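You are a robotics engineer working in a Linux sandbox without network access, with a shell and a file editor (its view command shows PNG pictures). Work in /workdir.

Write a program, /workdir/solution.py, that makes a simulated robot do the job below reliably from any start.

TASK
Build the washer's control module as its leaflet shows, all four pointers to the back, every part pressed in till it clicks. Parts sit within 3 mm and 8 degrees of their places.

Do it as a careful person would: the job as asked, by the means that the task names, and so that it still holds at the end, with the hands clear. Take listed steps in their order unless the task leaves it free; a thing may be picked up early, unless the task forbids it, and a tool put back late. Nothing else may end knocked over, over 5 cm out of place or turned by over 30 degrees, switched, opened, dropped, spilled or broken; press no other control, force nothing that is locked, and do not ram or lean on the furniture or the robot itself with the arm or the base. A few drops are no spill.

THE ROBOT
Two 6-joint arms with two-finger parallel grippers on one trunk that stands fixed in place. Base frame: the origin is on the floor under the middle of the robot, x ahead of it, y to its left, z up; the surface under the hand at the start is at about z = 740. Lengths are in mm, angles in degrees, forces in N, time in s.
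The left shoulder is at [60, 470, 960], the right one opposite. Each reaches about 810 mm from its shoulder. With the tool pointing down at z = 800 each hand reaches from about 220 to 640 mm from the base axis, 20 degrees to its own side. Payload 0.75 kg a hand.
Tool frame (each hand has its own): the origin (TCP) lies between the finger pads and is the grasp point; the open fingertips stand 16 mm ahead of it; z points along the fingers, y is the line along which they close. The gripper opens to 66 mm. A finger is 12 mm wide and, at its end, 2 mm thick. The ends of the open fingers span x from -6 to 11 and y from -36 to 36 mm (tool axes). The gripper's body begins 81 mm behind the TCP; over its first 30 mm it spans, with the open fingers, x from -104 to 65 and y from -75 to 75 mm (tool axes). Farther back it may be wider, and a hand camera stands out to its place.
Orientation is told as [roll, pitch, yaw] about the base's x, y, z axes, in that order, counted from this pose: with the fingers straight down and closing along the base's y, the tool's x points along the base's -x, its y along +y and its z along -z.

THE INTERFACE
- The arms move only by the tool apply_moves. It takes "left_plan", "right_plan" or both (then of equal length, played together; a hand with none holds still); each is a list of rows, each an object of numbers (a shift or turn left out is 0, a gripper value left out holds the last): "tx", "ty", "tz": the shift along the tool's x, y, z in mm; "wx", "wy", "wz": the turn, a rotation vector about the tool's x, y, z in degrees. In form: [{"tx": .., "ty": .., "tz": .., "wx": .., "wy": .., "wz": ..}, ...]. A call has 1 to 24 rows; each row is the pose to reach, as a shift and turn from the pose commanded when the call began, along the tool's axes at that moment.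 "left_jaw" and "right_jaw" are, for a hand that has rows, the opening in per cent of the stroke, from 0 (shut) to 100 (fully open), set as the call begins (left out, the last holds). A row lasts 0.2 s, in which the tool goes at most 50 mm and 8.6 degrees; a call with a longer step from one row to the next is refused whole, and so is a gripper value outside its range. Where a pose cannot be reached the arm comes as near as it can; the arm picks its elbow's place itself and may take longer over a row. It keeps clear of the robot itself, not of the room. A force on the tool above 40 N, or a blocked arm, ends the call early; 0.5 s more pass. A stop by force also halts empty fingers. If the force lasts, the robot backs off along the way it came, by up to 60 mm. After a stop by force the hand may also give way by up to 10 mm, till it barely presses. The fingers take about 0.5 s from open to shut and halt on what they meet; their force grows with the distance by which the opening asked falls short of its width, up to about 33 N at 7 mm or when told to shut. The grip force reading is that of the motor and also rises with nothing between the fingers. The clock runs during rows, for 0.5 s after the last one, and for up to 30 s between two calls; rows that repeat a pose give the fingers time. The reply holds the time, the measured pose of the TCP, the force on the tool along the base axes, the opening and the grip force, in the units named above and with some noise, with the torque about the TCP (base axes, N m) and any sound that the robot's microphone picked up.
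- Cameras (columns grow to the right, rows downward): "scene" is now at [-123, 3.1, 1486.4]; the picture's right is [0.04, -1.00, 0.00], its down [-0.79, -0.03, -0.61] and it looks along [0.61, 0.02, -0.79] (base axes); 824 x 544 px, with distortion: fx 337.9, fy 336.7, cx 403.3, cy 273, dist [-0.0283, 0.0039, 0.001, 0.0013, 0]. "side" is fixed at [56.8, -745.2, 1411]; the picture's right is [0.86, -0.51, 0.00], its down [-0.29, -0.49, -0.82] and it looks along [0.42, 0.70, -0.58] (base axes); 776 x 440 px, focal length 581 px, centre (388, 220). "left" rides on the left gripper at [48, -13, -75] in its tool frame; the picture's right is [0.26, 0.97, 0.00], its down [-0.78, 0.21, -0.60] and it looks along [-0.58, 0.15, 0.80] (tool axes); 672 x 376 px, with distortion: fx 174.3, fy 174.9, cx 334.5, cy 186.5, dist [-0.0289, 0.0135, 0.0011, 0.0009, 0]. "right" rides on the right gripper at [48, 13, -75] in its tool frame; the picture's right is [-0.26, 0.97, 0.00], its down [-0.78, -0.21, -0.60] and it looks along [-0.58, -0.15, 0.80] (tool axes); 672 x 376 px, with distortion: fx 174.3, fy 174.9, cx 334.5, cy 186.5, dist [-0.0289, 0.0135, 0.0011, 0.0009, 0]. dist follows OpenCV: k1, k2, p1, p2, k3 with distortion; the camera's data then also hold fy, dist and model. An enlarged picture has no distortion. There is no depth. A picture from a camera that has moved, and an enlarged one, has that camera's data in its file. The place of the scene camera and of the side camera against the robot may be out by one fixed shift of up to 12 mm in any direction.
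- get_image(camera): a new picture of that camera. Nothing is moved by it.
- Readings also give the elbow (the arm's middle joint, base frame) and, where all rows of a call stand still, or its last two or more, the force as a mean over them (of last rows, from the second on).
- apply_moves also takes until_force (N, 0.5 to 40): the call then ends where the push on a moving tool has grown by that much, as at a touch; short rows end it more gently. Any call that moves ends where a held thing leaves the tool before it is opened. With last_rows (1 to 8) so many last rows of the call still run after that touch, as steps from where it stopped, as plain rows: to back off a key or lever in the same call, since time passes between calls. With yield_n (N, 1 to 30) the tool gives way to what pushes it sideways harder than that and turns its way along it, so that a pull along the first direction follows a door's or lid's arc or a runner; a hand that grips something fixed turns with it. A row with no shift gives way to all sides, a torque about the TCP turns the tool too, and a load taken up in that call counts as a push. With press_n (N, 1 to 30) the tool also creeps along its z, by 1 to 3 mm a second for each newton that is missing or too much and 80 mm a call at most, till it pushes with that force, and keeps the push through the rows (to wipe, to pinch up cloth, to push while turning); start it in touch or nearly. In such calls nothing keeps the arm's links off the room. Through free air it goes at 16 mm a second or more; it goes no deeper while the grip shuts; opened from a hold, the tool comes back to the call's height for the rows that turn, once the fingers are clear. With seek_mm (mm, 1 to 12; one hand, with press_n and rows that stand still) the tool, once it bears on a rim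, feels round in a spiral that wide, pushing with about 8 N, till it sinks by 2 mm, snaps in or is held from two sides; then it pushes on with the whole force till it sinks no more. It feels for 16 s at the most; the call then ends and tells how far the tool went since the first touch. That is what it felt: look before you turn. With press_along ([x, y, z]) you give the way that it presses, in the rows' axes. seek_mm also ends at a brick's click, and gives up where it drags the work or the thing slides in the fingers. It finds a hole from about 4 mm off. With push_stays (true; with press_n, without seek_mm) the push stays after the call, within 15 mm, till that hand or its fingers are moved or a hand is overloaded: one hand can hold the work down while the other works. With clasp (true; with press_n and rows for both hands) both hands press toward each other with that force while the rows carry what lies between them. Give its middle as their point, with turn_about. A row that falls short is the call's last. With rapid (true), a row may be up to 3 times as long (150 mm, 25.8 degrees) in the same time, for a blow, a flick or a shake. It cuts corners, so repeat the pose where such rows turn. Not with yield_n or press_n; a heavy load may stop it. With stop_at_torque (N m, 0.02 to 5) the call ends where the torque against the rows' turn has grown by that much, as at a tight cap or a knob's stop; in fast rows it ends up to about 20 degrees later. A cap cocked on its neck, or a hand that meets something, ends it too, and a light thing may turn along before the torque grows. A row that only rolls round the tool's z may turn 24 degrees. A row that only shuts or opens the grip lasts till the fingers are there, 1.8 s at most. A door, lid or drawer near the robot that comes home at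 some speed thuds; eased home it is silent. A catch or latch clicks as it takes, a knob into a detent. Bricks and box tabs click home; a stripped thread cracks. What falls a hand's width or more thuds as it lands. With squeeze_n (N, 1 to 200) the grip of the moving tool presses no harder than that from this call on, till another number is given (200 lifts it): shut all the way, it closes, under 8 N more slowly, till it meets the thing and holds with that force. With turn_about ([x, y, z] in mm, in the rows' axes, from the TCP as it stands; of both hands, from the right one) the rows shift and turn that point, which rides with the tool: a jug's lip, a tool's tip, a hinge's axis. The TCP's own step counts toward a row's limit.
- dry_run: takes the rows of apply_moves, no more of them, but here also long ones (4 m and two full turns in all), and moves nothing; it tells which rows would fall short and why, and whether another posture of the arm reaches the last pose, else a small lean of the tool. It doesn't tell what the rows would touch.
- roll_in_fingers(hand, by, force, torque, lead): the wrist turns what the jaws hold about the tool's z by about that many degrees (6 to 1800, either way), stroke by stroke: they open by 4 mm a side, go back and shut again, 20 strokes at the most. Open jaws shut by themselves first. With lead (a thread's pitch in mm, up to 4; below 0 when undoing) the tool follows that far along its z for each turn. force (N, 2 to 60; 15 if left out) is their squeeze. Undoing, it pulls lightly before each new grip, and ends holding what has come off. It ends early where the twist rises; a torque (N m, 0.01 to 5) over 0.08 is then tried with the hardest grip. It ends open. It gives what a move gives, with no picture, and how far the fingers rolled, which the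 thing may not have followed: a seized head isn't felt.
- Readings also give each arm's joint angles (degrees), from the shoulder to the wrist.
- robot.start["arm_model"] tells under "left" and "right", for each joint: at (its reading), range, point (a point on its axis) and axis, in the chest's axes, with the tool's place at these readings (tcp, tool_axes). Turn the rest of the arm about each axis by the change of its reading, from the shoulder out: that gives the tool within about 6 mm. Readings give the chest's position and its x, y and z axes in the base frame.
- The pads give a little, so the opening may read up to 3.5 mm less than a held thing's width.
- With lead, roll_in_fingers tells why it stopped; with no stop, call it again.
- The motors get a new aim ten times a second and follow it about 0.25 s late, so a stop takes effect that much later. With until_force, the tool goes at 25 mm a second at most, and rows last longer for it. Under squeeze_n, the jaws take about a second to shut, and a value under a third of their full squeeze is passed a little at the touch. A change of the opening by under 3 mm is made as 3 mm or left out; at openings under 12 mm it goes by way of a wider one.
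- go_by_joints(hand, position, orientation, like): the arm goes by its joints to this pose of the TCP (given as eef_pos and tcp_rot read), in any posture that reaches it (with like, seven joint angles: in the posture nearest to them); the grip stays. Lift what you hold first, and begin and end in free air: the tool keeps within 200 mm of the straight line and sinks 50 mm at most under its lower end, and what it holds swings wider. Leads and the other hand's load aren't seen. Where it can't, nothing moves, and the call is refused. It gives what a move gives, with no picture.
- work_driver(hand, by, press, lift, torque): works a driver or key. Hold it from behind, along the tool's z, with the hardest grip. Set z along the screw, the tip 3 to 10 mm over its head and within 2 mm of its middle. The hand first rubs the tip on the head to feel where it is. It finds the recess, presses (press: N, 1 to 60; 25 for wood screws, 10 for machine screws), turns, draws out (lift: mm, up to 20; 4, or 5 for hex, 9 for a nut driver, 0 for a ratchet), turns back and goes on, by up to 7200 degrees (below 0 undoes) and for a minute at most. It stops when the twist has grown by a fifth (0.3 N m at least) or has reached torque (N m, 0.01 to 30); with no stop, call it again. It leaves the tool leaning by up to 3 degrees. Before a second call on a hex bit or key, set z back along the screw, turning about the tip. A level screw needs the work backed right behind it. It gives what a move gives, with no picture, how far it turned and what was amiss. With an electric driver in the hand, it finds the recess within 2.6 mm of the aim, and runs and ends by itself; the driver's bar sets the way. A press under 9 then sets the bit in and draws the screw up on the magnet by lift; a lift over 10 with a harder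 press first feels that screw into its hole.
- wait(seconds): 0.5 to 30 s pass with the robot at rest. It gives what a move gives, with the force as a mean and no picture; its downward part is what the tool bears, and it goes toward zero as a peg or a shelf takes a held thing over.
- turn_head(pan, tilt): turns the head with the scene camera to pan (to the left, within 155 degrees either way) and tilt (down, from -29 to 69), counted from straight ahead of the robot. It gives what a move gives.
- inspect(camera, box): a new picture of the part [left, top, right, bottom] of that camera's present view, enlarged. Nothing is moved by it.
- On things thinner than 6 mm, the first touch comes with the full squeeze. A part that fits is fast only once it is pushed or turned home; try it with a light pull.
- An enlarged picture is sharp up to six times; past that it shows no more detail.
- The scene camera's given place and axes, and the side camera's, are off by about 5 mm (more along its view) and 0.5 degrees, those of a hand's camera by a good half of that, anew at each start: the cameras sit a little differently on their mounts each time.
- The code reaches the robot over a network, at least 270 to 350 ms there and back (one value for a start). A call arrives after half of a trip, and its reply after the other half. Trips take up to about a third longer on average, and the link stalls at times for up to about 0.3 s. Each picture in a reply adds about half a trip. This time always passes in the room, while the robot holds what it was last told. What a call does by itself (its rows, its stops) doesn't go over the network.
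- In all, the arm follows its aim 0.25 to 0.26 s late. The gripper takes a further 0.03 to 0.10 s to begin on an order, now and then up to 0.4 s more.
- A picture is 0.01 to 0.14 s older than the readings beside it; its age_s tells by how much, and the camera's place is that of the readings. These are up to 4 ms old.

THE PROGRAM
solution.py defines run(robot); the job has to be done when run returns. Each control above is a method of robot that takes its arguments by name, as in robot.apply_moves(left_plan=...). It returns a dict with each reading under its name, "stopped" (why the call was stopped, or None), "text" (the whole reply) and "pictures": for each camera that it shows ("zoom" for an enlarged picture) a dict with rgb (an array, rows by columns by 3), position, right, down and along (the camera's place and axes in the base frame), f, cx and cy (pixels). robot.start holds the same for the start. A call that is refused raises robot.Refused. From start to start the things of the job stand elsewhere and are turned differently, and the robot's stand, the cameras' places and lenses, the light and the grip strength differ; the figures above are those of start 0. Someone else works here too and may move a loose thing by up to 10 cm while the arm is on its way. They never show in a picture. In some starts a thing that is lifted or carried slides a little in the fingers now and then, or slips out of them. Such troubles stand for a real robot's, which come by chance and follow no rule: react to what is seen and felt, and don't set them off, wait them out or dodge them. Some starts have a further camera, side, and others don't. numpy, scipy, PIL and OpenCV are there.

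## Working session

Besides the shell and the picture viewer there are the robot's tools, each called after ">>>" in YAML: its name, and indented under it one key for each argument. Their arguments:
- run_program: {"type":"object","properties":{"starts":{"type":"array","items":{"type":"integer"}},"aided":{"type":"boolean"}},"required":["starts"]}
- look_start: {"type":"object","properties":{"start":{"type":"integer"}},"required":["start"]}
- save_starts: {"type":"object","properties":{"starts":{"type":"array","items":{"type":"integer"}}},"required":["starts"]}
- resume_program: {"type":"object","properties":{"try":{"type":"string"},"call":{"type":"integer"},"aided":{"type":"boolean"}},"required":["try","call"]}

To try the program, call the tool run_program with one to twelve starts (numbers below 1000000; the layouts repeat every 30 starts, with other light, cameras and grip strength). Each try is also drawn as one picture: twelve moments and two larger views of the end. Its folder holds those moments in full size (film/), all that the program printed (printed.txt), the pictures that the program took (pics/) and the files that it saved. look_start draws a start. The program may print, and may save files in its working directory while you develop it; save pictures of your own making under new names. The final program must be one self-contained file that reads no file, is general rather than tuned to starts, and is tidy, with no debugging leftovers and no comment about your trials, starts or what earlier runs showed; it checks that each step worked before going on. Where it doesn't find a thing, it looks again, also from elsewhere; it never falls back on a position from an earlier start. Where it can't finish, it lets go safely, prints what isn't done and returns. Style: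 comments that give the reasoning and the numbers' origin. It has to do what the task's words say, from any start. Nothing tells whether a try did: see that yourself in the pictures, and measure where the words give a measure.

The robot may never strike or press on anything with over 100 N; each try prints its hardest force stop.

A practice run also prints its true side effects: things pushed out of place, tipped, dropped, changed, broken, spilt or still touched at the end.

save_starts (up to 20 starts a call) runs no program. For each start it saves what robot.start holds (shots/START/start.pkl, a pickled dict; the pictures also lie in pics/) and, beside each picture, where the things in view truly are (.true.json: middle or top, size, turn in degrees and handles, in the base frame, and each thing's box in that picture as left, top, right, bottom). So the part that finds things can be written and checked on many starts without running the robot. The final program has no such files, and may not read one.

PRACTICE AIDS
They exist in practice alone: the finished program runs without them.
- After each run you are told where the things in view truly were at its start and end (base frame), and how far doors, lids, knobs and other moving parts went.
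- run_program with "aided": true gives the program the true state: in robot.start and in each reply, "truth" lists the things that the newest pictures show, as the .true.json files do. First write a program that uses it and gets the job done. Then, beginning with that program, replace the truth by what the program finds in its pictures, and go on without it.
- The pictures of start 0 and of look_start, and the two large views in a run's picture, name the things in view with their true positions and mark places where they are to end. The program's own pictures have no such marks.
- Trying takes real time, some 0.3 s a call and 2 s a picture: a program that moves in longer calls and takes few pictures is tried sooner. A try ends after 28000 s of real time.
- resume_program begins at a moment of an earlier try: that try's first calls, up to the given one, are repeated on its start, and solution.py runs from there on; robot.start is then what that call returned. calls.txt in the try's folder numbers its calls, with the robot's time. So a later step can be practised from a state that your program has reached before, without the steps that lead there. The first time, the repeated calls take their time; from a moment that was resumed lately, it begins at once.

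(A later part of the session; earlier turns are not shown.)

>>> run_program:
  starts: [20,21,22,23,24,25,26,27,28,29]
  aided: false

```text
start 20: the program ran to its end; ended at 3815 s after 1903 calls; force stops 0; side effects: none; picture: runs/033_start20/film.png
truly, at the start (base frame, mm): nylon clip middle [324.0, -18.0, 758.0], turned 13.0 degrees; nylon clip middle [490.0, -130.0, 758.0], turned -124.0 degrees; main circuit board middle [556.0, 250.0, 773.0], turned -90.0 degrees; knob circuit board middle [556.0, -210.0, 772.0], turned -90.0 degrees; black relay middle [325.0, -82.0, 759.0], turned 131.0 degrees; blue relay middle [618.0, 86.0, 759.0], turned 5.0 degrees; blue relay middle [376.0, -65.0, 759.0], turned -65.0 degrees; black relay middle [348.0, 354.0, 759.0], turned 65.0 degrees; jumper plug middle [505.0, 283.0, 757.0], turned -10.0 degrees; plug-in fuse middle [340.0, 401.0, 745.0], turned 79.0 degrees; cycle dial middle [324.0, -246.0, 760.0], turned 155.0 degrees; option knob middle [427.0, -145.0, 760.0], turned -173.0 degrees; option knob middle [432.0, -215.0, 760.0], turned -122.0 degrees; option knob middle [613.0, -200.0, 760.0], turned -77.0 degrees; display module middle [383.0, 129.0, 761.0], turned 31.0 degrees; green key middle [370.0, -296.0, 757.0], turned -16.0 degrees
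truly, at the end (base frame, mm): nylon clip middle [429.0, -58.0, 772.0], turned -91.0 degrees; nylon clip middle [428.0, 65.0, 772.0], turned -91.0 degrees; main circuit board middle [465.0, 4.0, 777.0], turned -90.0 degrees; knob circuit board middle [391.0, 3.0, 776.0], turned -90.0 degrees; black relay middle [471.0, -54.0, 784.0], turned 89.0 degrees; blue relay middle [471.0, -26.0, 784.0], turned 90.0 degrees; blue relay middle [471.0, 34.0, 784.0], turned 92.0 degrees; black relay middle [471.0, 62.0, 784.0], turned 89.0 degrees; jumper plug middle [451.0, 82.0, 781.0], turned 91.0 degrees; plug-in fuse middle [511.0, 246.0, 756.0], turned 91.0 degrees; cycle dial middle [324.0, -246.0, 760.0], turned 155.0 degrees; option knob middle [427.0, -145.0, 760.0], turned -173.0 degrees; option knob middle [432.0, -215.0, 760.0], turned -122.0 degrees; option knob middle [613.0, -200.0, 760.0], turned -77.0 degrees; display module middle [362.0, 244.0, 761.0], turned 45.0 degrees; green key middle [370.0, -296.0, 757.0], turned -16.0 degrees
Clicked in: main board, knob board.
Clicked in: clip, clip.
Clicked in: blue relay, blue relay, black relay, black relay.
Not clicked into place: fuse, green key, yellow key, blue key, display, knob, knob, knob, dial.

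start 21: the program ran to its end; ended at 1992 s after 922 calls; force stops 0; side effects: none; picture: runs/033_start21/film.png
truly, at the start (base frame, mm): nylon clip middle [388.0, 32.0, 758.0], turned 86.0 degrees; nylon clip middle [484.0, -197.0, 758.0], turned -53.0 degrees; main circuit board middle [556.0, 250.0, 773.0], turned -90.0 degrees; knob circuit board middle [556.0, -210.0, 772.0], turned -90.0 degrees; black relay middle [344.0, -76.0, 759.0], turned 166.0 degrees; blue relay middle [429.0, 167.0, 759.0], turned -170.0 degrees; blue relay middle [378.0, 159.0, 759.0], turned -41.0 degrees; black relay middle [498.0, 286.0, 759.0], turned 178.0 degrees; jumper plug middle [357.0, 62.0, 757.0], turned -171.0 degrees; plug-in fuse middle [347.0, -32.0, 756.0], turned -170.0 degrees; cycle dial middle [477.0, -306.0, 760.0], turned 151.0 degrees; option knob middle [396.0, -33.0, 760.0], turned 47.0 degrees; option knob middle [387.0, -362.0, 749.0], turned -56.0 degrees; option knob middle [369.0, -184.0, 760.0], turned -12.0 degrees; display module middle [326.0, 12.0, 761.0], turned 170.0 degrees; green key middle [409.0, -220.0, 757.0], turned 78.0 degrees
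truly, at the end (base frame, mm): nylon clip middle [429.0, 61.0, 772.0], turned 93.0 degrees; nylon clip middle [434.0, -63.0, 772.0], turned -89.0 degrees; main circuit board middle [468.0, 1.0, 777.0], turned -88.0 degrees; knob circuit board middle [394.0, -2.0, 776.0], turned -88.0 degrees; black relay middle [476.0, -57.0, 784.0], turned 91.0 degrees; blue relay middle [475.0, -29.0, 784.0], turned 91.0 degrees; blue relay middle [473.0, 31.0, 784.0], turned 93.0 degrees; black relay middle [471.0, 59.0, 784.0], turned 92.0 degrees; jumper plug middle [451.0, 78.0, 780.0], turned 92.0 degrees; plug-in fuse middle [485.0, -77.0, 782.0], turned 92.0 degrees; cycle dial middle [394.0, 54.0, 783.0], turned -88.0 degrees; option knob middle [409.0, -46.0, 783.0], turned -87.0 degrees; option knob middle [387.0, -362.0, 749.0], turned -56.0 degrees; option knob middle [408.0, -18.0, 783.0], turned -89.0 degrees; display module middle [396.0, 14.0, 780.0], turned 92.0 degrees; green key middle [381.0, -19.0, 779.0], turned 93.0 degrees
Clicked in: main board, knob board.
Looking again: the fingers missed the clip.
Clicked in: clip, clip.
Clicked in: blue relay, blue relay, black relay, black relay.
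Clicked in: jumper, fuse.
Looking again: a blue key is not where it was.
Clicked in: green key, yellow key, blue key, display.
Not clicked into place: knob.

start 22: the program ran to its end; ended at 2509 s after 1184 calls; force stops 0; side effects: none; picture: runs/033_start22/film.png
truly, at the start (base frame, mm): nylon clip middle [653.0, -168.0, 747.0], turned -66.0 degrees; nylon clip middle [492.0, -372.0, 758.0], turned 116.0 degrees; main circuit board middle [556.0, 200.0, 773.0], turned -90.0 degrees; knob circuit board middle [556.0, -260.0, 772.0], turned -90.0 degrees; black relay middle [658.0, 101.0, 754.0], turned 58.0 degrees; blue relay middle [631.0, 140.0, 755.0], turned 44.0 degrees; blue relay middle [308.0, -140.0, 759.0], turned 105.0 degrees; black relay middle [374.0, 162.0, 759.0], turned -15.0 degrees; jumper plug middle [378.0, 281.0, 757.0], turned -116.0 degrees; plug-in fuse middle [641.0, 177.0, 745.0], turned -49.0 degrees; cycle dial middle [326.0, -332.0, 760.0], turned 125.0 degrees; option knob middle [412.0, -141.0, 760.0], turned -72.0 degrees; option knob middle [319.0, -251.0, 760.0], turned -80.0 degrees; option knob middle [348.0, -42.0, 760.0], turned 117.0 degrees; display module middle [633.0, 59.0, 754.0], turned 146.0 degrees; green key middle [465.0, -300.0, 757.0], turned -107.0 degrees
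truly, at the end (base frame, mm): nylon clip middle [433.0, -98.0, 773.0], turned 89.0 degrees; nylon clip middle [430.0, 26.0, 772.0], turned -90.0 degrees; main circuit board middle [468.0, -36.0, 777.0], turned -89.0 degrees; knob circuit board middle [394.0, -37.0, 776.0], turned -89.0 degrees; black relay middle [475.0, -93.0, 784.0], turned -87.0 degrees; blue relay middle [474.0, -65.0, 784.0], turned 90.0 degrees; blue relay middle [473.0, -6.0, 784.0], turned 93.0 degrees; black relay middle [472.0, 22.0, 784.0], turned 92.0 degrees; jumper plug middle [452.0, 42.0, 781.0], turned 91.0 degrees; plug-in fuse middle [484.0, -113.0, 782.0], turned -90.0 degrees; cycle dial middle [395.0, 19.0, 783.0], turned -89.0 degrees; option knob middle [408.0, -81.0, 783.0], turned -89.0 degrees; option knob middle [408.0, -53.0, 783.0], turned -90.0 degrees; option knob middle [409.0, -109.0, 783.0], turned -88.0 degrees; display module middle [396.0, -21.0, 780.0], turned 91.0 degrees; green key middle [380.0, -54.0, 779.0], turned 90.0 degrees
Clicked in: main board, knob board.
Clicked in: clip, clip.
Looking again: the fingers missed the blue relay.
Looking again: a blue relay is not where it was.
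Looking again: the fingers missed the blue relay.
Clicked in: blue relay, blue relay, black relay, black relay.
Clicked in: jumper, fuse.
Looking again: the fingers missed the green key.
Clicked in: green key, yellow key, blue key, display.
Clicked in: knob, knob, knob, dial.
The module is built: all 18 parts were heard to click in.

start 23: the program ran to its end; ended at 2404 s after 1150 calls; force stops 0; side effects: none; picture: runs/033_start23/film.png
truly, at the start (base frame, mm): nylon clip middle [492.0, -219.0, 758.0], turned 25.0 degrees; nylon clip middle [382.0, -181.0, 758.0], turned 128.0 degrees; main circuit board middle [606.0, 300.0, 773.0], turned -90.0 degrees; knob circuit board middle [606.0, -160.0, 772.0], turned -90.0 degrees; black relay middle [501.0, 410.0, 759.0], turned -168.0 degrees; blue relay middle [360.0, 213.0, 759.0], turned 15.0 degrees; blue relay middle [471.0, 125.0, 759.0], turned -16.0 degrees; black relay middle [542.0, 280.0, 759.0], turned -168.0 degrees; jumper plug middle [416.0, 244.0, 757.0], turned 102.0 degrees; plug-in fuse middle [468.0, 28.0, 756.0], turned -120.0 degrees; cycle dial middle [387.0, -90.0, 760.0], turned -78.0 degrees; option knob middle [438.0, -260.0, 760.0], turned -31.0 degrees; option knob middle [387.0, -227.0, 760.0], turned -81.0 degrees; option knob middle [366.0, 0.0, 760.0], turned -25.0 degrees; display module middle [683.0, 94.0, 751.0], turned -92.0 degrees; green key middle [364.0, -136.0, 757.0], turned -13.0 degrees
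truly, at the end (base frame, mm): nylon clip middle [453.0, 51.0, 772.0], turned -92.0 degrees; nylon clip middle [456.0, 174.0, 772.0], turned 90.0 degrees; main circuit board middle [491.0, 112.0, 777.0], turned -91.0 degrees; knob circuit board middle [417.0, 113.0, 776.0], turned -91.0 degrees; black relay middle [497.0, 54.0, 784.0], turned 90.0 degrees; blue relay middle [496.0, 82.0, 784.0], turned 88.0 degrees; blue relay middle [498.0, 142.0, 783.0], turned 89.0 degrees; black relay middle [497.0, 170.0, 784.0], turned 88.0 degrees; jumper plug middle [478.0, 190.0, 780.0], turned 88.0 degrees; plug-in fuse middle [504.0, 34.0, 782.0], turned 88.0 degrees; cycle dial middle [420.0, 169.0, 783.0], turned -91.0 degrees; option knob middle [429.0, 41.0, 783.0], turned -89.0 degrees; option knob middle [430.0, 97.0, 783.0], turned -91.0 degrees; option knob middle [429.0, 69.0, 783.0], turned -90.0 degrees; display module middle [419.0, 129.0, 780.0], turned 90.0 degrees; green key middle [403.0, 97.0, 779.0], turned 88.0 degrees
Clicked in: main board, knob board.
Clicked in: clip, clip.
Looking again: a blue relay is not where it was.
Clicked in: blue relay, blue relay, black relay, black relay.
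Clicked in: jumper, fuse.
Clicked in: green key, yellow key, blue key, display.
Clicked in: knob, knob, knob, dial.
The module is built: all 18 parts were heard to click in.

start 24: the program ran to its end; ended at 2399 s after 1157 calls; force stops 0; side effects: none; picture: runs/033_start24/film.png
truly, at the start (base frame, mm): nylon clip middle [418.0, -39.0, 758.0], turned -82.0 degrees; nylon clip middle [382.0, -9.0, 758.0], turned -2.0 degrees; main circuit board middle [556.0, 300.0, 773.0], turned -90.0 degrees; knob circuit board middle [556.0, -160.0, 772.0], turned -90.0 degrees; black relay middle [413.0, 170.0, 759.0], turned 55.0 degrees; blue relay middle [326.0, 400.0, 759.0], turned -101.0 degrees; blue relay middle [499.0, 243.0, 759.0], turned 86.0 degrees; black relay middle [329.0, 234.0, 759.0], turned 28.0 degrees; jumper plug middle [420.0, 21.0, 757.0], turned 178.0 degrees; plug-in fuse middle [329.0, 285.0, 756.0], turned -128.0 degrees; cycle dial middle [469.0, -196.0, 760.0], turned 91.0 degrees; option knob middle [374.0, 102.0, 760.0], turned 173.0 degrees; option knob middle [312.0, -123.0, 760.0], turned 108.0 degrees; option knob middle [329.0, 10.0, 760.0], turned 65.0 degrees; display module middle [420.0, 247.0, 761.0], turned 95.0 degrees; green key middle [318.0, 60.0, 757.0], turned -56.0 degrees
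truly, at the end (base frame, mm): nylon clip middle [427.0, 174.0, 773.0], turned 89.0 degrees; nylon clip middle [426.0, 50.0, 773.0], turned -92.0 degrees; main circuit board middle [464.0, 111.0, 777.0], turned -91.0 degrees; knob circuit board middle [390.0, 113.0, 776.0], turned -91.0 degrees; black relay middle [471.0, 169.0, 784.0], turned 89.0 degrees; blue relay middle [469.0, 81.0, 784.0], turned 88.0 degrees; blue relay middle [471.0, 141.0, 785.0], turned 89.0 degrees; black relay middle [468.0, 53.0, 784.0], turned 89.0 degrees; jumper plug middle [451.0, 190.0, 780.0], turned 89.0 degrees; plug-in fuse middle [476.0, 33.0, 781.0], turned 88.0 degrees; cycle dial middle [469.0, -196.0, 760.0], turned 91.0 degrees; option knob middle [480.0, -110.0, 760.0], turned -88.0 degrees; option knob middle [312.0, -123.0, 760.0], turned 108.0 degrees; option knob middle [329.0, 10.0, 760.0], turned 65.0 degrees; display module middle [392.0, 129.0, 780.0], turned 89.0 degrees; green key middle [392.0, 104.0, 776.0], turned -81.0 degrees
Clicked in: main board, knob board.
Looking again: the fingers missed the clip.
Clicked in: clip, clip.
Clicked in: blue relay, blue relay, black relay, black relay.
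Clicked in: jumper, fuse.
Looking again: the green key is no longer in its seat.
Not clicked into place: green key, knob, knob, knob, dial.

start 25: the program ran to its end; ended at 2355 s after 1119 calls; force stops 0; side effects: none; picture: runs/033_start25/film.png
truly, at the start (base frame, mm): nylon clip middle [391.0, -49.0, 758.0], turned -59.0 degrees; nylon clip middle [374.0, -132.0, 758.0], turned 116.0 degrees; main circuit board middle [606.0, 150.0, 773.0], turned -90.0 degrees; knob circuit board middle [606.0, -310.0, 772.0], turned -90.0 degrees; black relay middle [419.0, 154.0, 759.0], turned 76.0 degrees; blue relay middle [398.0, 205.0, 759.0], turned 50.0 degrees; blue relay middle [523.0, 263.0, 759.0], turned -112.0 degrees; black relay middle [413.0, 257.0, 759.0], turned 144.0 degrees; jumper plug middle [552.0, 179.0, 757.0], turned 55.0 degrees; plug-in fuse middle [417.0, -82.0, 756.0], turned 94.0 degrees; cycle dial middle [375.0, -332.0, 760.0], turned 9.0 degrees; option knob middle [422.0, -221.0, 760.0], turned -10.0 degrees; option knob middle [456.0, -175.0, 760.0], turned 53.0 degrees; option knob middle [693.0, -104.0, 750.0], turned 105.0 degrees; display module middle [454.0, 45.0, 761.0], turned -86.0 degrees; green key middle [457.0, -89.0, 757.0], turned -11.0 degrees
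truly, at the end (base frame, mm): nylon clip middle [423.0, -114.0, 772.0], turned -90.0 degrees; nylon clip middle [421.0, 10.0, 772.0], turned -91.0 degrees; main circuit board middle [459.0, -51.0, 777.0], turned -89.0 degrees; knob circuit board middle [385.0, -52.0, 776.0], turned -89.0 degrees; black relay middle [464.0, 7.0, 784.0], turned 91.0 degrees; blue relay middle [464.0, -21.0, 784.0], turned 91.0 degrees; blue relay middle [465.0, -81.0, 784.0], turned 92.0 degrees; black relay middle [466.0, -109.0, 783.0], turned 92.0 degrees; jumper plug middle [444.0, 27.0, 781.0], turned 91.0 degrees; plug-in fuse middle [474.0, -129.0, 781.0], turned 90.0 degrees; cycle dial middle [386.0, 4.0, 783.0], turned -89.0 degrees; option knob middle [398.0, -68.0, 783.0], turned -90.0 degrees; option knob middle [399.0, -96.0, 783.0], turned -89.0 degrees; option knob middle [399.0, -124.0, 783.0], turned -88.0 degrees; display module middle [387.0, -36.0, 780.0], turned -88.0 degrees; green key middle [371.0, -68.0, 778.0], turned 91.0 degrees
Clicked in: main board, knob board.
Clicked in: clip, clip.
Looking again: a blue relay is not where it was.
Clicked in: blue relay, blue relay, black relay, black relay.
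Clicked in: jumper, fuse.
Clicked in: green key, yellow key, blue key, display.
Clicked in: knob, knob, knob, dial.
The module is built: all 18 parts were heard to click in.

start 26: the program ran to its end; ended at 2000 s after 943 calls; force stops 0; side effects: none; picture: runs/033_start26/film.png
truly, at the start (base frame, mm): nylon clip middle [325.0, -247.0, 758.0], turned 147.0 degrees; nylon clip middle [329.0, -127.0, 758.0], turned 32.0 degrees; main circuit board middle [556.0, 200.0, 773.0], turned -90.0 degrees; knob circuit board middle [556.0, -260.0, 772.0], turned -90.0 degrees; black relay middle [350.0, 316.0, 759.0], turned 89.0 degrees; blue relay middle [318.0, 284.0, 759.0], turned 87.0 degrees; blue relay middle [320.0, 145.0, 759.0], turned 54.0 degrees; black relay middle [380.0, 61.0, 759.0], turned 77.0 degrees; jumper plug middle [367.0, 168.0, 757.0], turned 65.0 degrees; plug-in fuse middle [509.0, 195.0, 756.0], turned -114.0 degrees; cycle dial middle [328.0, -336.0, 760.0], turned 56.0 degrees; option knob middle [476.0, -236.0, 760.0], turned -109.0 degrees; option knob middle [394.0, -134.0, 760.0], turned -60.0 degrees; option knob middle [354.0, 6.0, 760.0], turned 76.0 degrees; display module middle [429.0, 183.0, 761.0], turned 99.0 degrees; green key middle [323.0, -201.0, 757.0], turned 111.0 degrees
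truly, at the end (base frame, mm): nylon clip middle [408.0, -60.0, 773.0], turned -91.0 degrees; nylon clip middle [405.0, 63.0, 773.0], turned -90.0 degrees; main circuit board middle [443.0, 2.0, 777.0], turned -89.0 degrees; knob circuit board middle [369.0, 1.0, 776.0], turned -89.0 degrees; black relay middle [450.0, -56.0, 784.0], turned 90.0 degrees; blue relay middle [448.0, 32.0, 784.0], turned 91.0 degrees; blue relay middle [450.0, -28.0, 783.0], turned 91.0 degrees; black relay middle [448.0, 60.0, 784.0], turned 91.0 degrees; jumper plug middle [428.0, 80.0, 780.0], turned 91.0 degrees; plug-in fuse middle [459.0, -75.0, 782.0], turned 91.0 degrees; cycle dial middle [370.0, 57.0, 783.0], turned -90.0 degrees; option knob middle [384.0, -71.0, 783.0], turned -87.0 degrees; option knob middle [383.0, -15.0, 783.0], turned -90.0 degrees; option knob middle [383.0, -43.0, 783.0], turned -90.0 degrees; display module middle [371.0, 17.0, 780.0], turned -89.0 degrees; green key middle [355.0, -16.0, 778.0], turned 91.0 degrees
Clicked in: main board, knob board.
Clicked in: clip, clip.
Clicked in: blue relay, blue relay, black relay, black relay.
Clicked in: jumper, fuse.
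Clicked in: green key, yellow key, blue key, display.
Clicked in: knob, knob, knob, dial.
The module is built: all 18 parts were heard to click in.

start 27: the program ran to its end; ended at 3389 s after 1577 calls; force stops 0; side effects: none; picture: runs/033_start27/film.png
truly, at the start (base frame, mm): nylon clip middle [382.0, 8.0, 751.0], turned 170.0 degrees; nylon clip middle [435.0, 114.0, 758.0], turned -41.0 degrees; main circuit board middle [656.0, 350.0, 773.0], turned -90.0 degrees; knob circuit board middle [656.0, -110.0, 772.0], turned -90.0 degrees; black relay middle [411.0, 240.0, 759.0], turned -55.0 degrees; blue relay middle [486.0, 204.0, 759.0], turned 28.0 degrees; blue relay middle [445.0, 454.0, 759.0], turned 166.0 degrees; black relay middle [462.0, 394.0, 759.0], turned 47.0 degrees; jumper plug middle [706.0, 397.0, 757.0], turned 79.0 degrees; plug-in fuse middle [736.0, 261.0, 745.0], turned 89.0 degrees; cycle dial middle [486.0, 58.0, 760.0], turned -113.0 degrees; option knob middle [457.0, -56.0, 760.0], turned 44.0 degrees; option knob middle [412.0, -211.0, 760.0], turned 101.0 degrees; option knob middle [604.0, -261.0, 749.0], turned -162.0 degrees; display module middle [523.0, 456.0, 761.0], turned -71.0 degrees; green key middle [715.0, -169.0, 757.0], turned 92.0 degrees
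truly, at the end (base frame, mm): nylon clip middle [479.0, 43.0, 773.0], turned -91.0 degrees; nylon clip middle [477.0, 167.0, 772.0], turned 91.0 degrees; main circuit board middle [515.0, 105.0, 777.0], turned -90.0 degrees; knob circuit board middle [441.0, 105.0, 776.0], turned -90.0 degrees; black relay middle [521.0, 164.0, 783.0], turned 89.0 degrees; blue relay middle [521.0, 135.0, 784.0], turned 90.0 degrees; blue relay middle [520.0, 75.0, 784.0], turned 90.0 degrees; black relay middle [521.0, 48.0, 784.0], turned 89.0 degrees; jumper plug middle [501.0, 183.0, 780.0], turned 89.0 degrees; plug-in fuse middle [529.0, 28.0, 781.0], turned 89.0 degrees; cycle dial middle [443.0, 161.0, 783.0], turned -89.0 degrees; option knob middle [454.0, 89.0, 783.0], turned -90.0 degrees; option knob middle [454.0, 61.0, 783.0], turned -89.0 degrees; option knob middle [604.0, -261.0, 749.0], turned -162.0 degrees; display module middle [443.0, 121.0, 780.0], turned -90.0 degrees; green key middle [427.0, 89.0, 778.0], turned 90.0 degrees
Looking again: the left arm was stopped: stopped in row 10 (left hand): the held thing left the tool; the commanded pose is now the measured one.
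Clicked in: main board, knob board.
Clicked in: clip, clip.
Clicked in: blue relay, blue relay, black relay, black relay.
Clicked in: jumper, fuse.
Clicked in: green key, yellow key, blue key, display.
Not clicked into place: knob.

start 28: the program ran to its end; ended at 2835 s after 1241 calls; force stops 1, the hardest at 40 N; side effects: none; picture: runs/033_start28/film.png
truly, at the start (base frame, mm): nylon clip middle [391.0, -267.0, 758.0], turned -95.0 degrees; nylon clip middle [326.0, -192.0, 758.0], turned -146.0 degrees; main circuit board middle [556.0, 300.0, 773.0], turned -90.0 degrees; knob circuit board middle [556.0, -160.0, 772.0], turned -90.0 degrees; black relay middle [409.0, 303.0, 759.0], turned -21.0 degrees; blue relay middle [330.0, 279.0, 759.0], turned 35.0 degrees; blue relay middle [317.0, 51.0, 759.0], turned -49.0 degrees; black relay middle [337.0, 138.0, 759.0], turned -71.0 degrees; jumper plug middle [366.0, -6.0, 757.0], turned -58.0 degrees; plug-in fuse middle [374.0, 150.0, 756.0], turned -114.0 degrees; cycle dial middle [491.0, -123.0, 760.0], turned 151.0 degrees; option knob middle [328.0, -59.0, 760.0], turned -94.0 degrees; option knob middle [631.0, 62.0, 750.0], turned 90.0 degrees; option knob middle [384.0, -50.0, 760.0], turned -125.0 degrees; display module middle [347.0, 370.0, 761.0], turned 107.0 degrees; green key middle [411.0, 22.0, 757.0], turned 149.0 degrees
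truly, at the end (base frame, mm): nylon clip middle [467.0, 174.0, 773.0], turned 91.0 degrees; nylon clip middle [468.0, 50.0, 773.0], turned -91.0 degrees; main circuit board middle [504.0, 112.0, 777.0], turned -90.0 degrees; knob circuit board middle [430.0, 111.0, 776.0], turned -90.0 degrees; black relay middle [510.0, 170.0, 783.0], turned 90.0 degrees; blue relay middle [510.0, 82.0, 784.0], turned 90.0 degrees; blue relay middle [509.0, 142.0, 784.0], turned 90.0 degrees; black relay middle [509.0, 54.0, 784.0], turned 90.0 degrees; jumper plug middle [490.0, 190.0, 781.0], turned 91.0 degrees; plug-in fuse middle [519.0, 34.0, 782.0], turned 90.0 degrees; cycle dial middle [432.0, 167.0, 783.0], turned -89.0 degrees; option knob middle [444.0, 67.0, 783.0], turned -90.0 degrees; option knob middle [631.0, 62.0, 750.0], turned 90.0 degrees; option knob middle [444.0, 95.0, 783.0], turned -92.0 degrees; display module middle [432.0, 127.0, 780.0], turned 90.0 degrees; green key middle [416.0, 95.0, 779.0], turned 91.0 degrees
Clicked in: main board, knob board.
Looking again: the fingers missed the clip.
Clicked in: clip, clip.
Looking again: the left arm was stopped: stopped in row 2 (left hand): the force on the tool passed its limit at 40 N (the readings are from after the stop); the commanded pose is now the measured one.
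Clicked in: blue relay, blue relay, black relay, black relay.
Looking again: the fingers missed the jumper.
Clicked in: jumper, fuse.
Looking again: the blue key does not stand in its seat as it should.
Looking again: the fingers missed the blue key.
Looking again: a blue key is not where it was.
Clicked in: green key, yellow key, blue key, display.
Looking again: a knob is not where it was.
Looking again: a knob is not where it was.
Not clicked into place: knob.

start 29: the program ran to its end; ended at 1915 s after 918 calls; force stops 0; side effects: none; picture: runs/033_start29/film.png
truly, at the start (base frame, mm): nylon clip middle [370.0, -255.0, 758.0], turned 81.0 degrees; nylon clip middle [477.0, -231.0, 758.0], turned 162.0 degrees; main circuit board middle [556.0, 300.0, 773.0], turned -90.0 degrees; knob circuit board middle [556.0, -160.0, 772.0], turned -90.0 degrees; black relay middle [337.0, 35.0, 759.0], turned -59.0 degrees; blue relay middle [470.0, 355.0, 759.0], turned 130.0 degrees; blue relay middle [317.0, 366.0, 759.0], turned 161.0 degrees; black relay middle [407.0, 247.0, 759.0], turned 142.0 degrees; jumper plug middle [313.0, 270.0, 757.0], turned -134.0 degrees; plug-in fuse middle [355.0, 148.0, 756.0], turned -19.0 degrees; cycle dial middle [323.0, -90.0, 760.0], turned 144.0 degrees; option knob middle [366.0, -151.0, 760.0], turned -136.0 degrees; option knob middle [636.0, 131.0, 750.0], turned 75.0 degrees; option knob middle [317.0, -151.0, 760.0], turned -34.0 degrees; display module middle [397.0, 84.0, 761.0], turned -160.0 degrees; green key middle [354.0, -29.0, 757.0], turned -137.0 degrees
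truly, at the end (base frame, mm): nylon clip middle [452.0, 173.0, 773.0], turned 89.0 degrees; nylon clip middle [448.0, 49.0, 773.0], turned -94.0 degrees; main circuit board middle [487.0, 110.0, 777.0], turned -92.0 degrees; knob circuit board middle [413.0, 112.0, 776.0], turned -92.0 degrees; black relay middle [494.0, 168.0, 783.0], turned 88.0 degrees; blue relay middle [492.0, 80.0, 783.0], turned 88.0 degrees; blue relay middle [494.0, 140.0, 784.0], turned 89.0 degrees; black relay middle [491.0, 52.0, 785.0], turned 87.0 degrees; jumper plug middle [475.0, 188.0, 780.0], turned 88.0 degrees; plug-in fuse middle [499.0, 31.0, 782.0], turned 88.0 degrees; cycle dial middle [417.0, 168.0, 783.0], turned -91.0 degrees; option knob middle [426.0, 95.0, 783.0], turned -90.0 degrees; option knob middle [424.0, 40.0, 783.0], turned -91.0 degrees; option knob middle [425.0, 68.0, 783.0], turned -89.0 degrees; display module middle [415.0, 128.0, 781.0], turned -92.0 degrees; green key middle [398.0, 96.0, 779.0], turned 89.0 degrees
Clicked in: main board, knob board.
Clicked in: clip, clip.
Clicked in: blue relay, blue relay, black relay, black relay.
Clicked in: jumper, fuse.
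Clicked in: green key, yellow key, blue key, display.
Clicked in: knob, knob, knob, dial.
The module is built: all 18 parts were heard to click in.
```

```bash
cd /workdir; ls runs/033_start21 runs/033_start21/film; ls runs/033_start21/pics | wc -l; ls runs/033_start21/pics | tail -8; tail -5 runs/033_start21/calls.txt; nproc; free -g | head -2
```

```text
runs/033_start21:
calls.txt
film
film.png
pics
printed.txt
solution.py

runs/033_start21/film:
00_0s.png
01_60s.png
02_105s.png
03_194s.png
04_316s.png
05_496s.png
06_691s.png
07_953s.png
08_1174s.png
09_1453s.png
10_1699s.png
11_1992s.png
476
965_zoom.json
965_zoom.png
966_zoom.json
966_zoom.png
969_zoom.json
969_zoom.png
975_zoom.json
975_zoom.png
918 1987.7 s go_by_joints
919 1988.7 s go_by_joints
920 1989.7 s go_by_joints
921 1990.7 s go_by_joints
922 1991.7 s go_by_joints
2
               total        used        free      shared  buff/cache   available
Mem:               3           0           3           0           0           3
```

View /workdir/runs/033_start21/film.png

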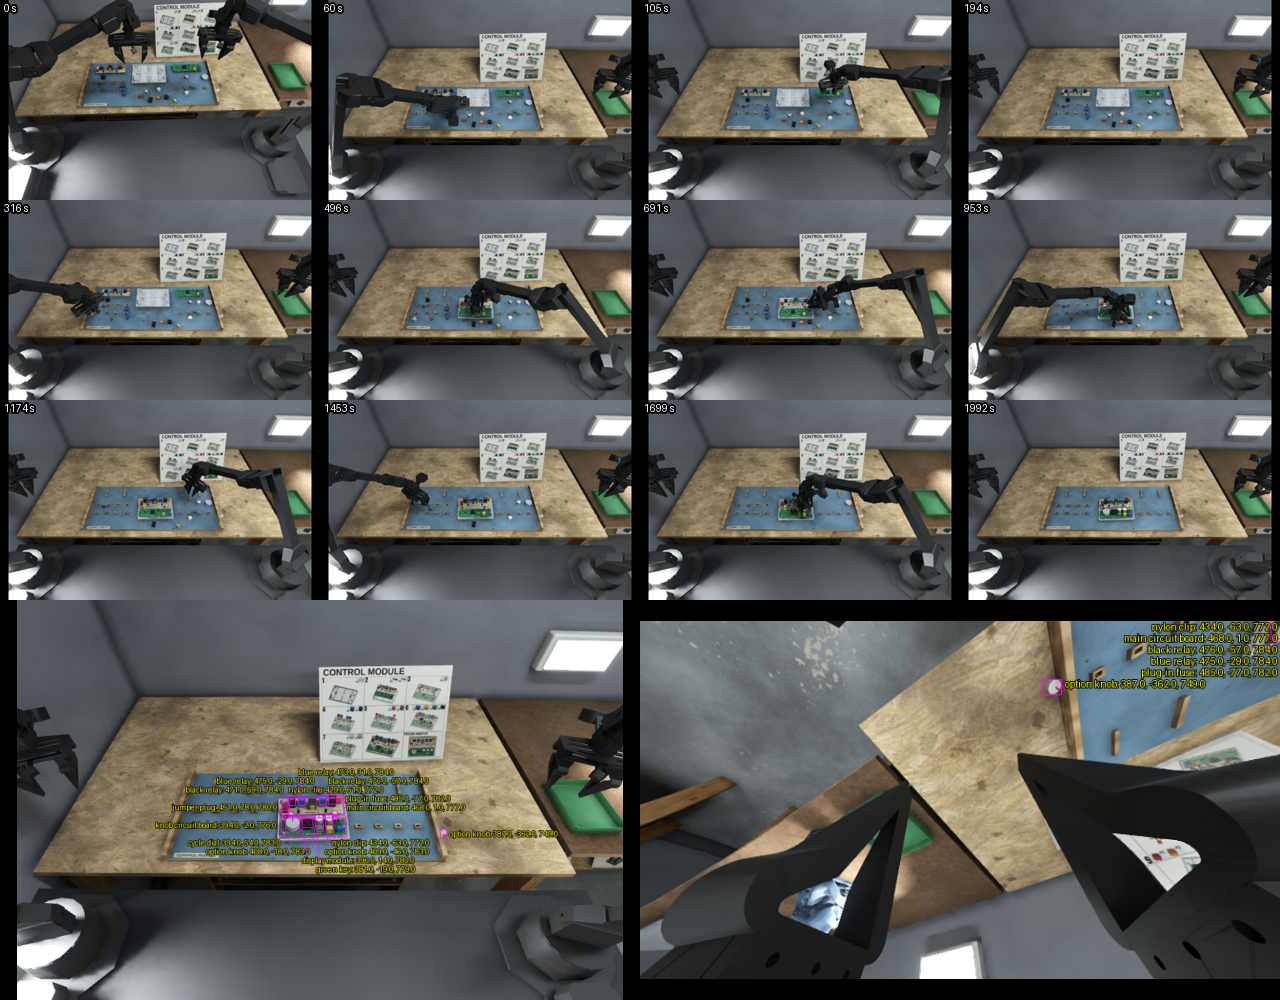

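```bash
cd /workdir && cat runs/033_start21/pics/975_zoom.json | head -c 700; echo; ls runs/033_start21/pics | head -30 | tr '\n' ' '; echo; for s in 21 27 28 24 20; do echo "== $s"; awk '{print $4}' runs/033_start$s/calls.txt | tail -130 | uniq -c | awk '{printf "%s×%s ",substr($2,1,4),$1}'; echo; done; cat tmp/fs.py | head -20; cat tmp/ss.py | head -40; ls shots
```

```text
{"position": [552.9, -71.4, 938.1], "right": [0.3214, -0.9435, -0.0807], "down": [-0.9445, -0.3255, 0.0436], "along": [-0.0674, 0.0622, -0.9957], "f": 235.9, "cx": 323.7, "cy": 256.2, "age_s": 0.108}
000_left.json 000_left.png 000_right.json 000_right.png 000_scene.json 000_scene.png 000_side.json 000_side.png 005_scene.json 005_scene.png 006_zoom.json 006_zoom.png 007_zoom.json 007_zoom.png 008_zoom.json 008_zoom.png 009_zoom.json 009_zoom.png 010_zoom.json 010_zoom.png 011_zoom.json 011_zoom.png 014_zoom.json 014_zoom.png 017_zoom.json 017_zoom.png 019_zoom.json 019_zoom.png 024_zoom.json 024_zoom.png 
== 21
insp×1 appl×3 insp×1 appl×1 insp×2 appl×17 go_b×1 insp×6 appl×2 insp×1 appl×2 go_b×1 appl×2 insp×1 appl×2 insp×1 appl×1 insp×1 appl×2 insp×1 appl×3 insp×1 appl×2 insp×2 appl×12 go_b×1 insp×6 appl×2 insp×1 appl×2 go_b×1 appl×2 insp×1 appl×2 go_b×1 insp×6 appl×2 insp×1 appl×2 go_b×1 appl×2 insp×1 appl×2 go_b×1 insp×6 appl×2 insp×1 appl×2 go_b×1 appl×2 insp×1 go_b×1 appl×3 go_b×5 
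== 27
appl×21 go_b×1 appl×1 insp×1 appl×4 insp×1 appl×5 insp×1 appl×1 insp×1 appl×7 insp×1 appl×2 insp×1 appl×5 insp×1 appl×2 insp×2 appl×13 insp×1 appl×2 insp×1 appl×3 insp×1 appl×2 insp×2 appl×14 go_b×1 insp×6 appl×1 insp×1 appl×1 go_b×1 insp×12 appl×1 insp×1 appl×2 go_b×6 
== 28
insp×1 appl×1 insp×1 appl×4 insp×1 appl×3 insp×1 appl×1 insp×1 appl×7 go_b×1 appl×2 insp×1 appl×2 insp×1 appl×4 insp×1 appl×1 insp×2 appl×15 go_b×1 insp×6 appl×2 insp×1 appl×2 go_b×1 appl×2 insp×1 appl×2 go_b×1 appl×2 insp×1 appl×1 go_b×1 appl×1 insp×1 appl×1 go_b×1 insp×6 appl×2 insp×1 appl×2 go_b×1 appl×2 insp×1 appl×2 go_b×1 appl×2 insp×1 appl×1 go_b×1 appl×1 insp×1 appl×1 go_b×1 insp×6 appl×2 insp×1 appl×2 go_b×1 appl×2 insp×1 go_b×1 appl×3 go_b×5 
== 24
appl×23 insp×1 appl×7 insp×1 appl×5 insp×1 appl×4 insp×1 appl×1 insp×2 appl×16 insp×1 appl×1 insp×1 appl×7 insp×1 appl×14 go_b×1 insp×6 appl×2 insp×1 appl×2 go_b×1 insp×6 appl×2 insp×1 appl×2 go_b×1 insp×6 appl×2 insp×1 go_b×1 appl×3 go_b×5 
== 20
appl×5 go_b×1 insp×6 appl×3 insp×1 appl×2 insp×1 appl×11 go_b×1 insp×6 appl×1 insp×1 appl×3 insp×1 appl×9 go_b×1 insp×6 appl×1 insp×1 appl×2 insp×1 appl×10 go_b×1 insp×6 appl×1 insp×1 appl×2 insp×1 appl×11 go_b×1 insp×6 appl×3 insp×1 appl×2 insp×1 appl×13 go_b×6 
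import sys,time; sys.path.insert(0,'/workdir/tmp')
from hs import *
cv2.setNumThreads(1)
def bench_of(state):
    b=Bench(state['tray']); allp=[]
    for name,own,worth,holder,clicked in state['parts']:
        p=b.carriers[name] if name in CARRIERS else Part(KINDS[name],own,worth)
        p.own,p.clicked,p.holder=own,clicked,holder and b.carriers[holder]
        if name in KINDS: b.parts.append(p)
        allp.append(p)
    return b,allp
def one(f):
    v=loadp(f); k=KINDS[v.kind]; b,allp=bench_of(v.state); t=time.time()
    g=None if v.index is None else allp[v.index]
    p=b.identify([k],[v],g.middle if g else v.point,*([g] if g else []),guesses=[g.T] if g else ())
    r=dict(f=f,name=v.name,kind=v.kind,T=p.T,worth=p.worth,guess=g and g.T,t=time.time()-t,line=getattr(v,'line',''))
    if p.T is not None:
        covers=b.covers(v,p.middle,*([g] if g else [])); sp=Spot(v,p.middle,b.things(*([g] if g else [])))
        r.update(e=err(v,k,p.T),e0=g and err(v,k,g.T),share=fit([sp.sharp],k.shape,p.T,np.full(6,.01),covers,(2,))[1],support=support(sp.sharp,k,p.T,covers),gain=sp.gain(k,p.T)/k.area,move=g and distance(g.alike(p.T),g.T))
    return r
import sys,time; sys.path.insert(0,'/workdir/tmp')
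from fs import *
def one(f):
    v=loadp(f)
    if v.kind not in KINDS: return None
    kind=KINDS[v.kind]; b,allp=bench_of(v.state); part=allp[v.index]; home=v.home; t=time.time()
    middle=apply(home,kind.middle)
    spots=[Spot(v,middle,b.things(part))]; covers=b.covers(v,middle,part)
    G=[home@shift(0,0,z) for z in (0,3,6)]+[home@shift(0,0,4)@pose(rot(a*s*12)) for a in (EX,EY) for s in (-1,1) if kind.pins]
    w,T=max((judge(kind,g,spots,(1.5,1.5,1.5,4,4,4),covers) for g in G),key=lambda x:x[0])
    t1=time.time()-t
    r=dict(f=f,name=v.name,kind=v.kind,clicked=part.clicked,w=w/kind.area,T=T,e=err(v,kind,T),off=motion_of(inverse(home)@T),old=motion_of(inverse(home)@v.found),eh=err(v,kind,home),shown=spots[0].shown(kind,T))
    p=b.identify([kind],[v],middle,part,guess=Part(kind,T))
    r.update(w2=p.worth,T2=p.T,e2=err(v,kind,p.T),move=distance(p.T,T) if not kind.pins else min(distance(p.T@u,T) for u in kind.turns),t=time.time()-t,t1=t1)
    return r
if __name__=='__main__':
    from multiprocessing import Pool
    R=[r for r in Pool(2).map(one,sorted(glob.glob('runs/%s_start*/v*_seat.pkl'%sys.argv[1])),4) if r]; pickle.dump(R,open('tmp/ss.pkl','wb'))
    print(len(R),np.mean([r['t'] for r in R]),np.mean([r['t1'] for r in R]))
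    for k in KINDS: print(k,np.sort([round(r['w'],2) for r in R if r['kind']==k]))
    for r in R:
        if not r['clicked'] or r['w']<.4 or r['move'][0]>2 or r['move'][1]>8 or np.abs(r['off'][3:5]).max()>6:
            print(r['name'],r['kind'],r['clicked'],'w %.2f'%r['w'],r['off'].round(0),'e',r['e'] and '%.1f %.0f'%r['e'],'| w2 %.2f move %.1f %.0f'%(r['w2'],*r['move']),'e2',r['e2'] and '%.1f %.0f'%r['e2'],'shown %.2f'%r['shown'])
0
1
10
11
12
13
14
15
16
17
18
19
2
3
4
5
6
7
8
9
```

>>> save_starts:
  starts: [20,21,22,23,24,25,26,27,28,29]

```text
shots/20: start.pkl, pics/000_scene.true.json, pics/000_right.true.json, pics/000_left.true.json, pics/000_side.true.json
shots/21: start.pkl, pics/000_scene.true.json, pics/000_right.true.json, pics/000_left.true.json, pics/000_side.true.json
shots/22: start.pkl, pics/000_scene.true.json, pics/000_right.true.json, pics/000_left.true.json, pics/000_side.true.json
shots/23: start.pkl, pics/000_scene.true.json, pics/000_right.true.json, pics/000_left.true.json, pics/000_side.true.json
shots/24: start.pkl, pics/000_scene.true.json, pics/000_right.true.json, pics/000_left.true.json, pics/000_side.true.json
shots/25: start.pkl, pics/000_scene.true.json, pics/000_right.true.json, pics/000_left.true.json, pics/000_side.true.json
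shots/26: start.pkl, pics/000_scene.true.json, pics/000_right.true.json, pics/000_left.true.json, pics/000_side.true.json
shots/27: start.pkl, pics/000_scene.true.json, pics/000_right.true.json, pics/000_left.true.json, pics/000_side.true.json
shots/28: start.pkl, pics/000_scene.true.json, pics/000_right.true.json, pics/000_left.true.json, pics/000_side.true.json
shots/29: start.pkl, pics/000_scene.true.json, pics/000_right.true.json, pics/000_left.true.json, pics/000_side.true.json
```

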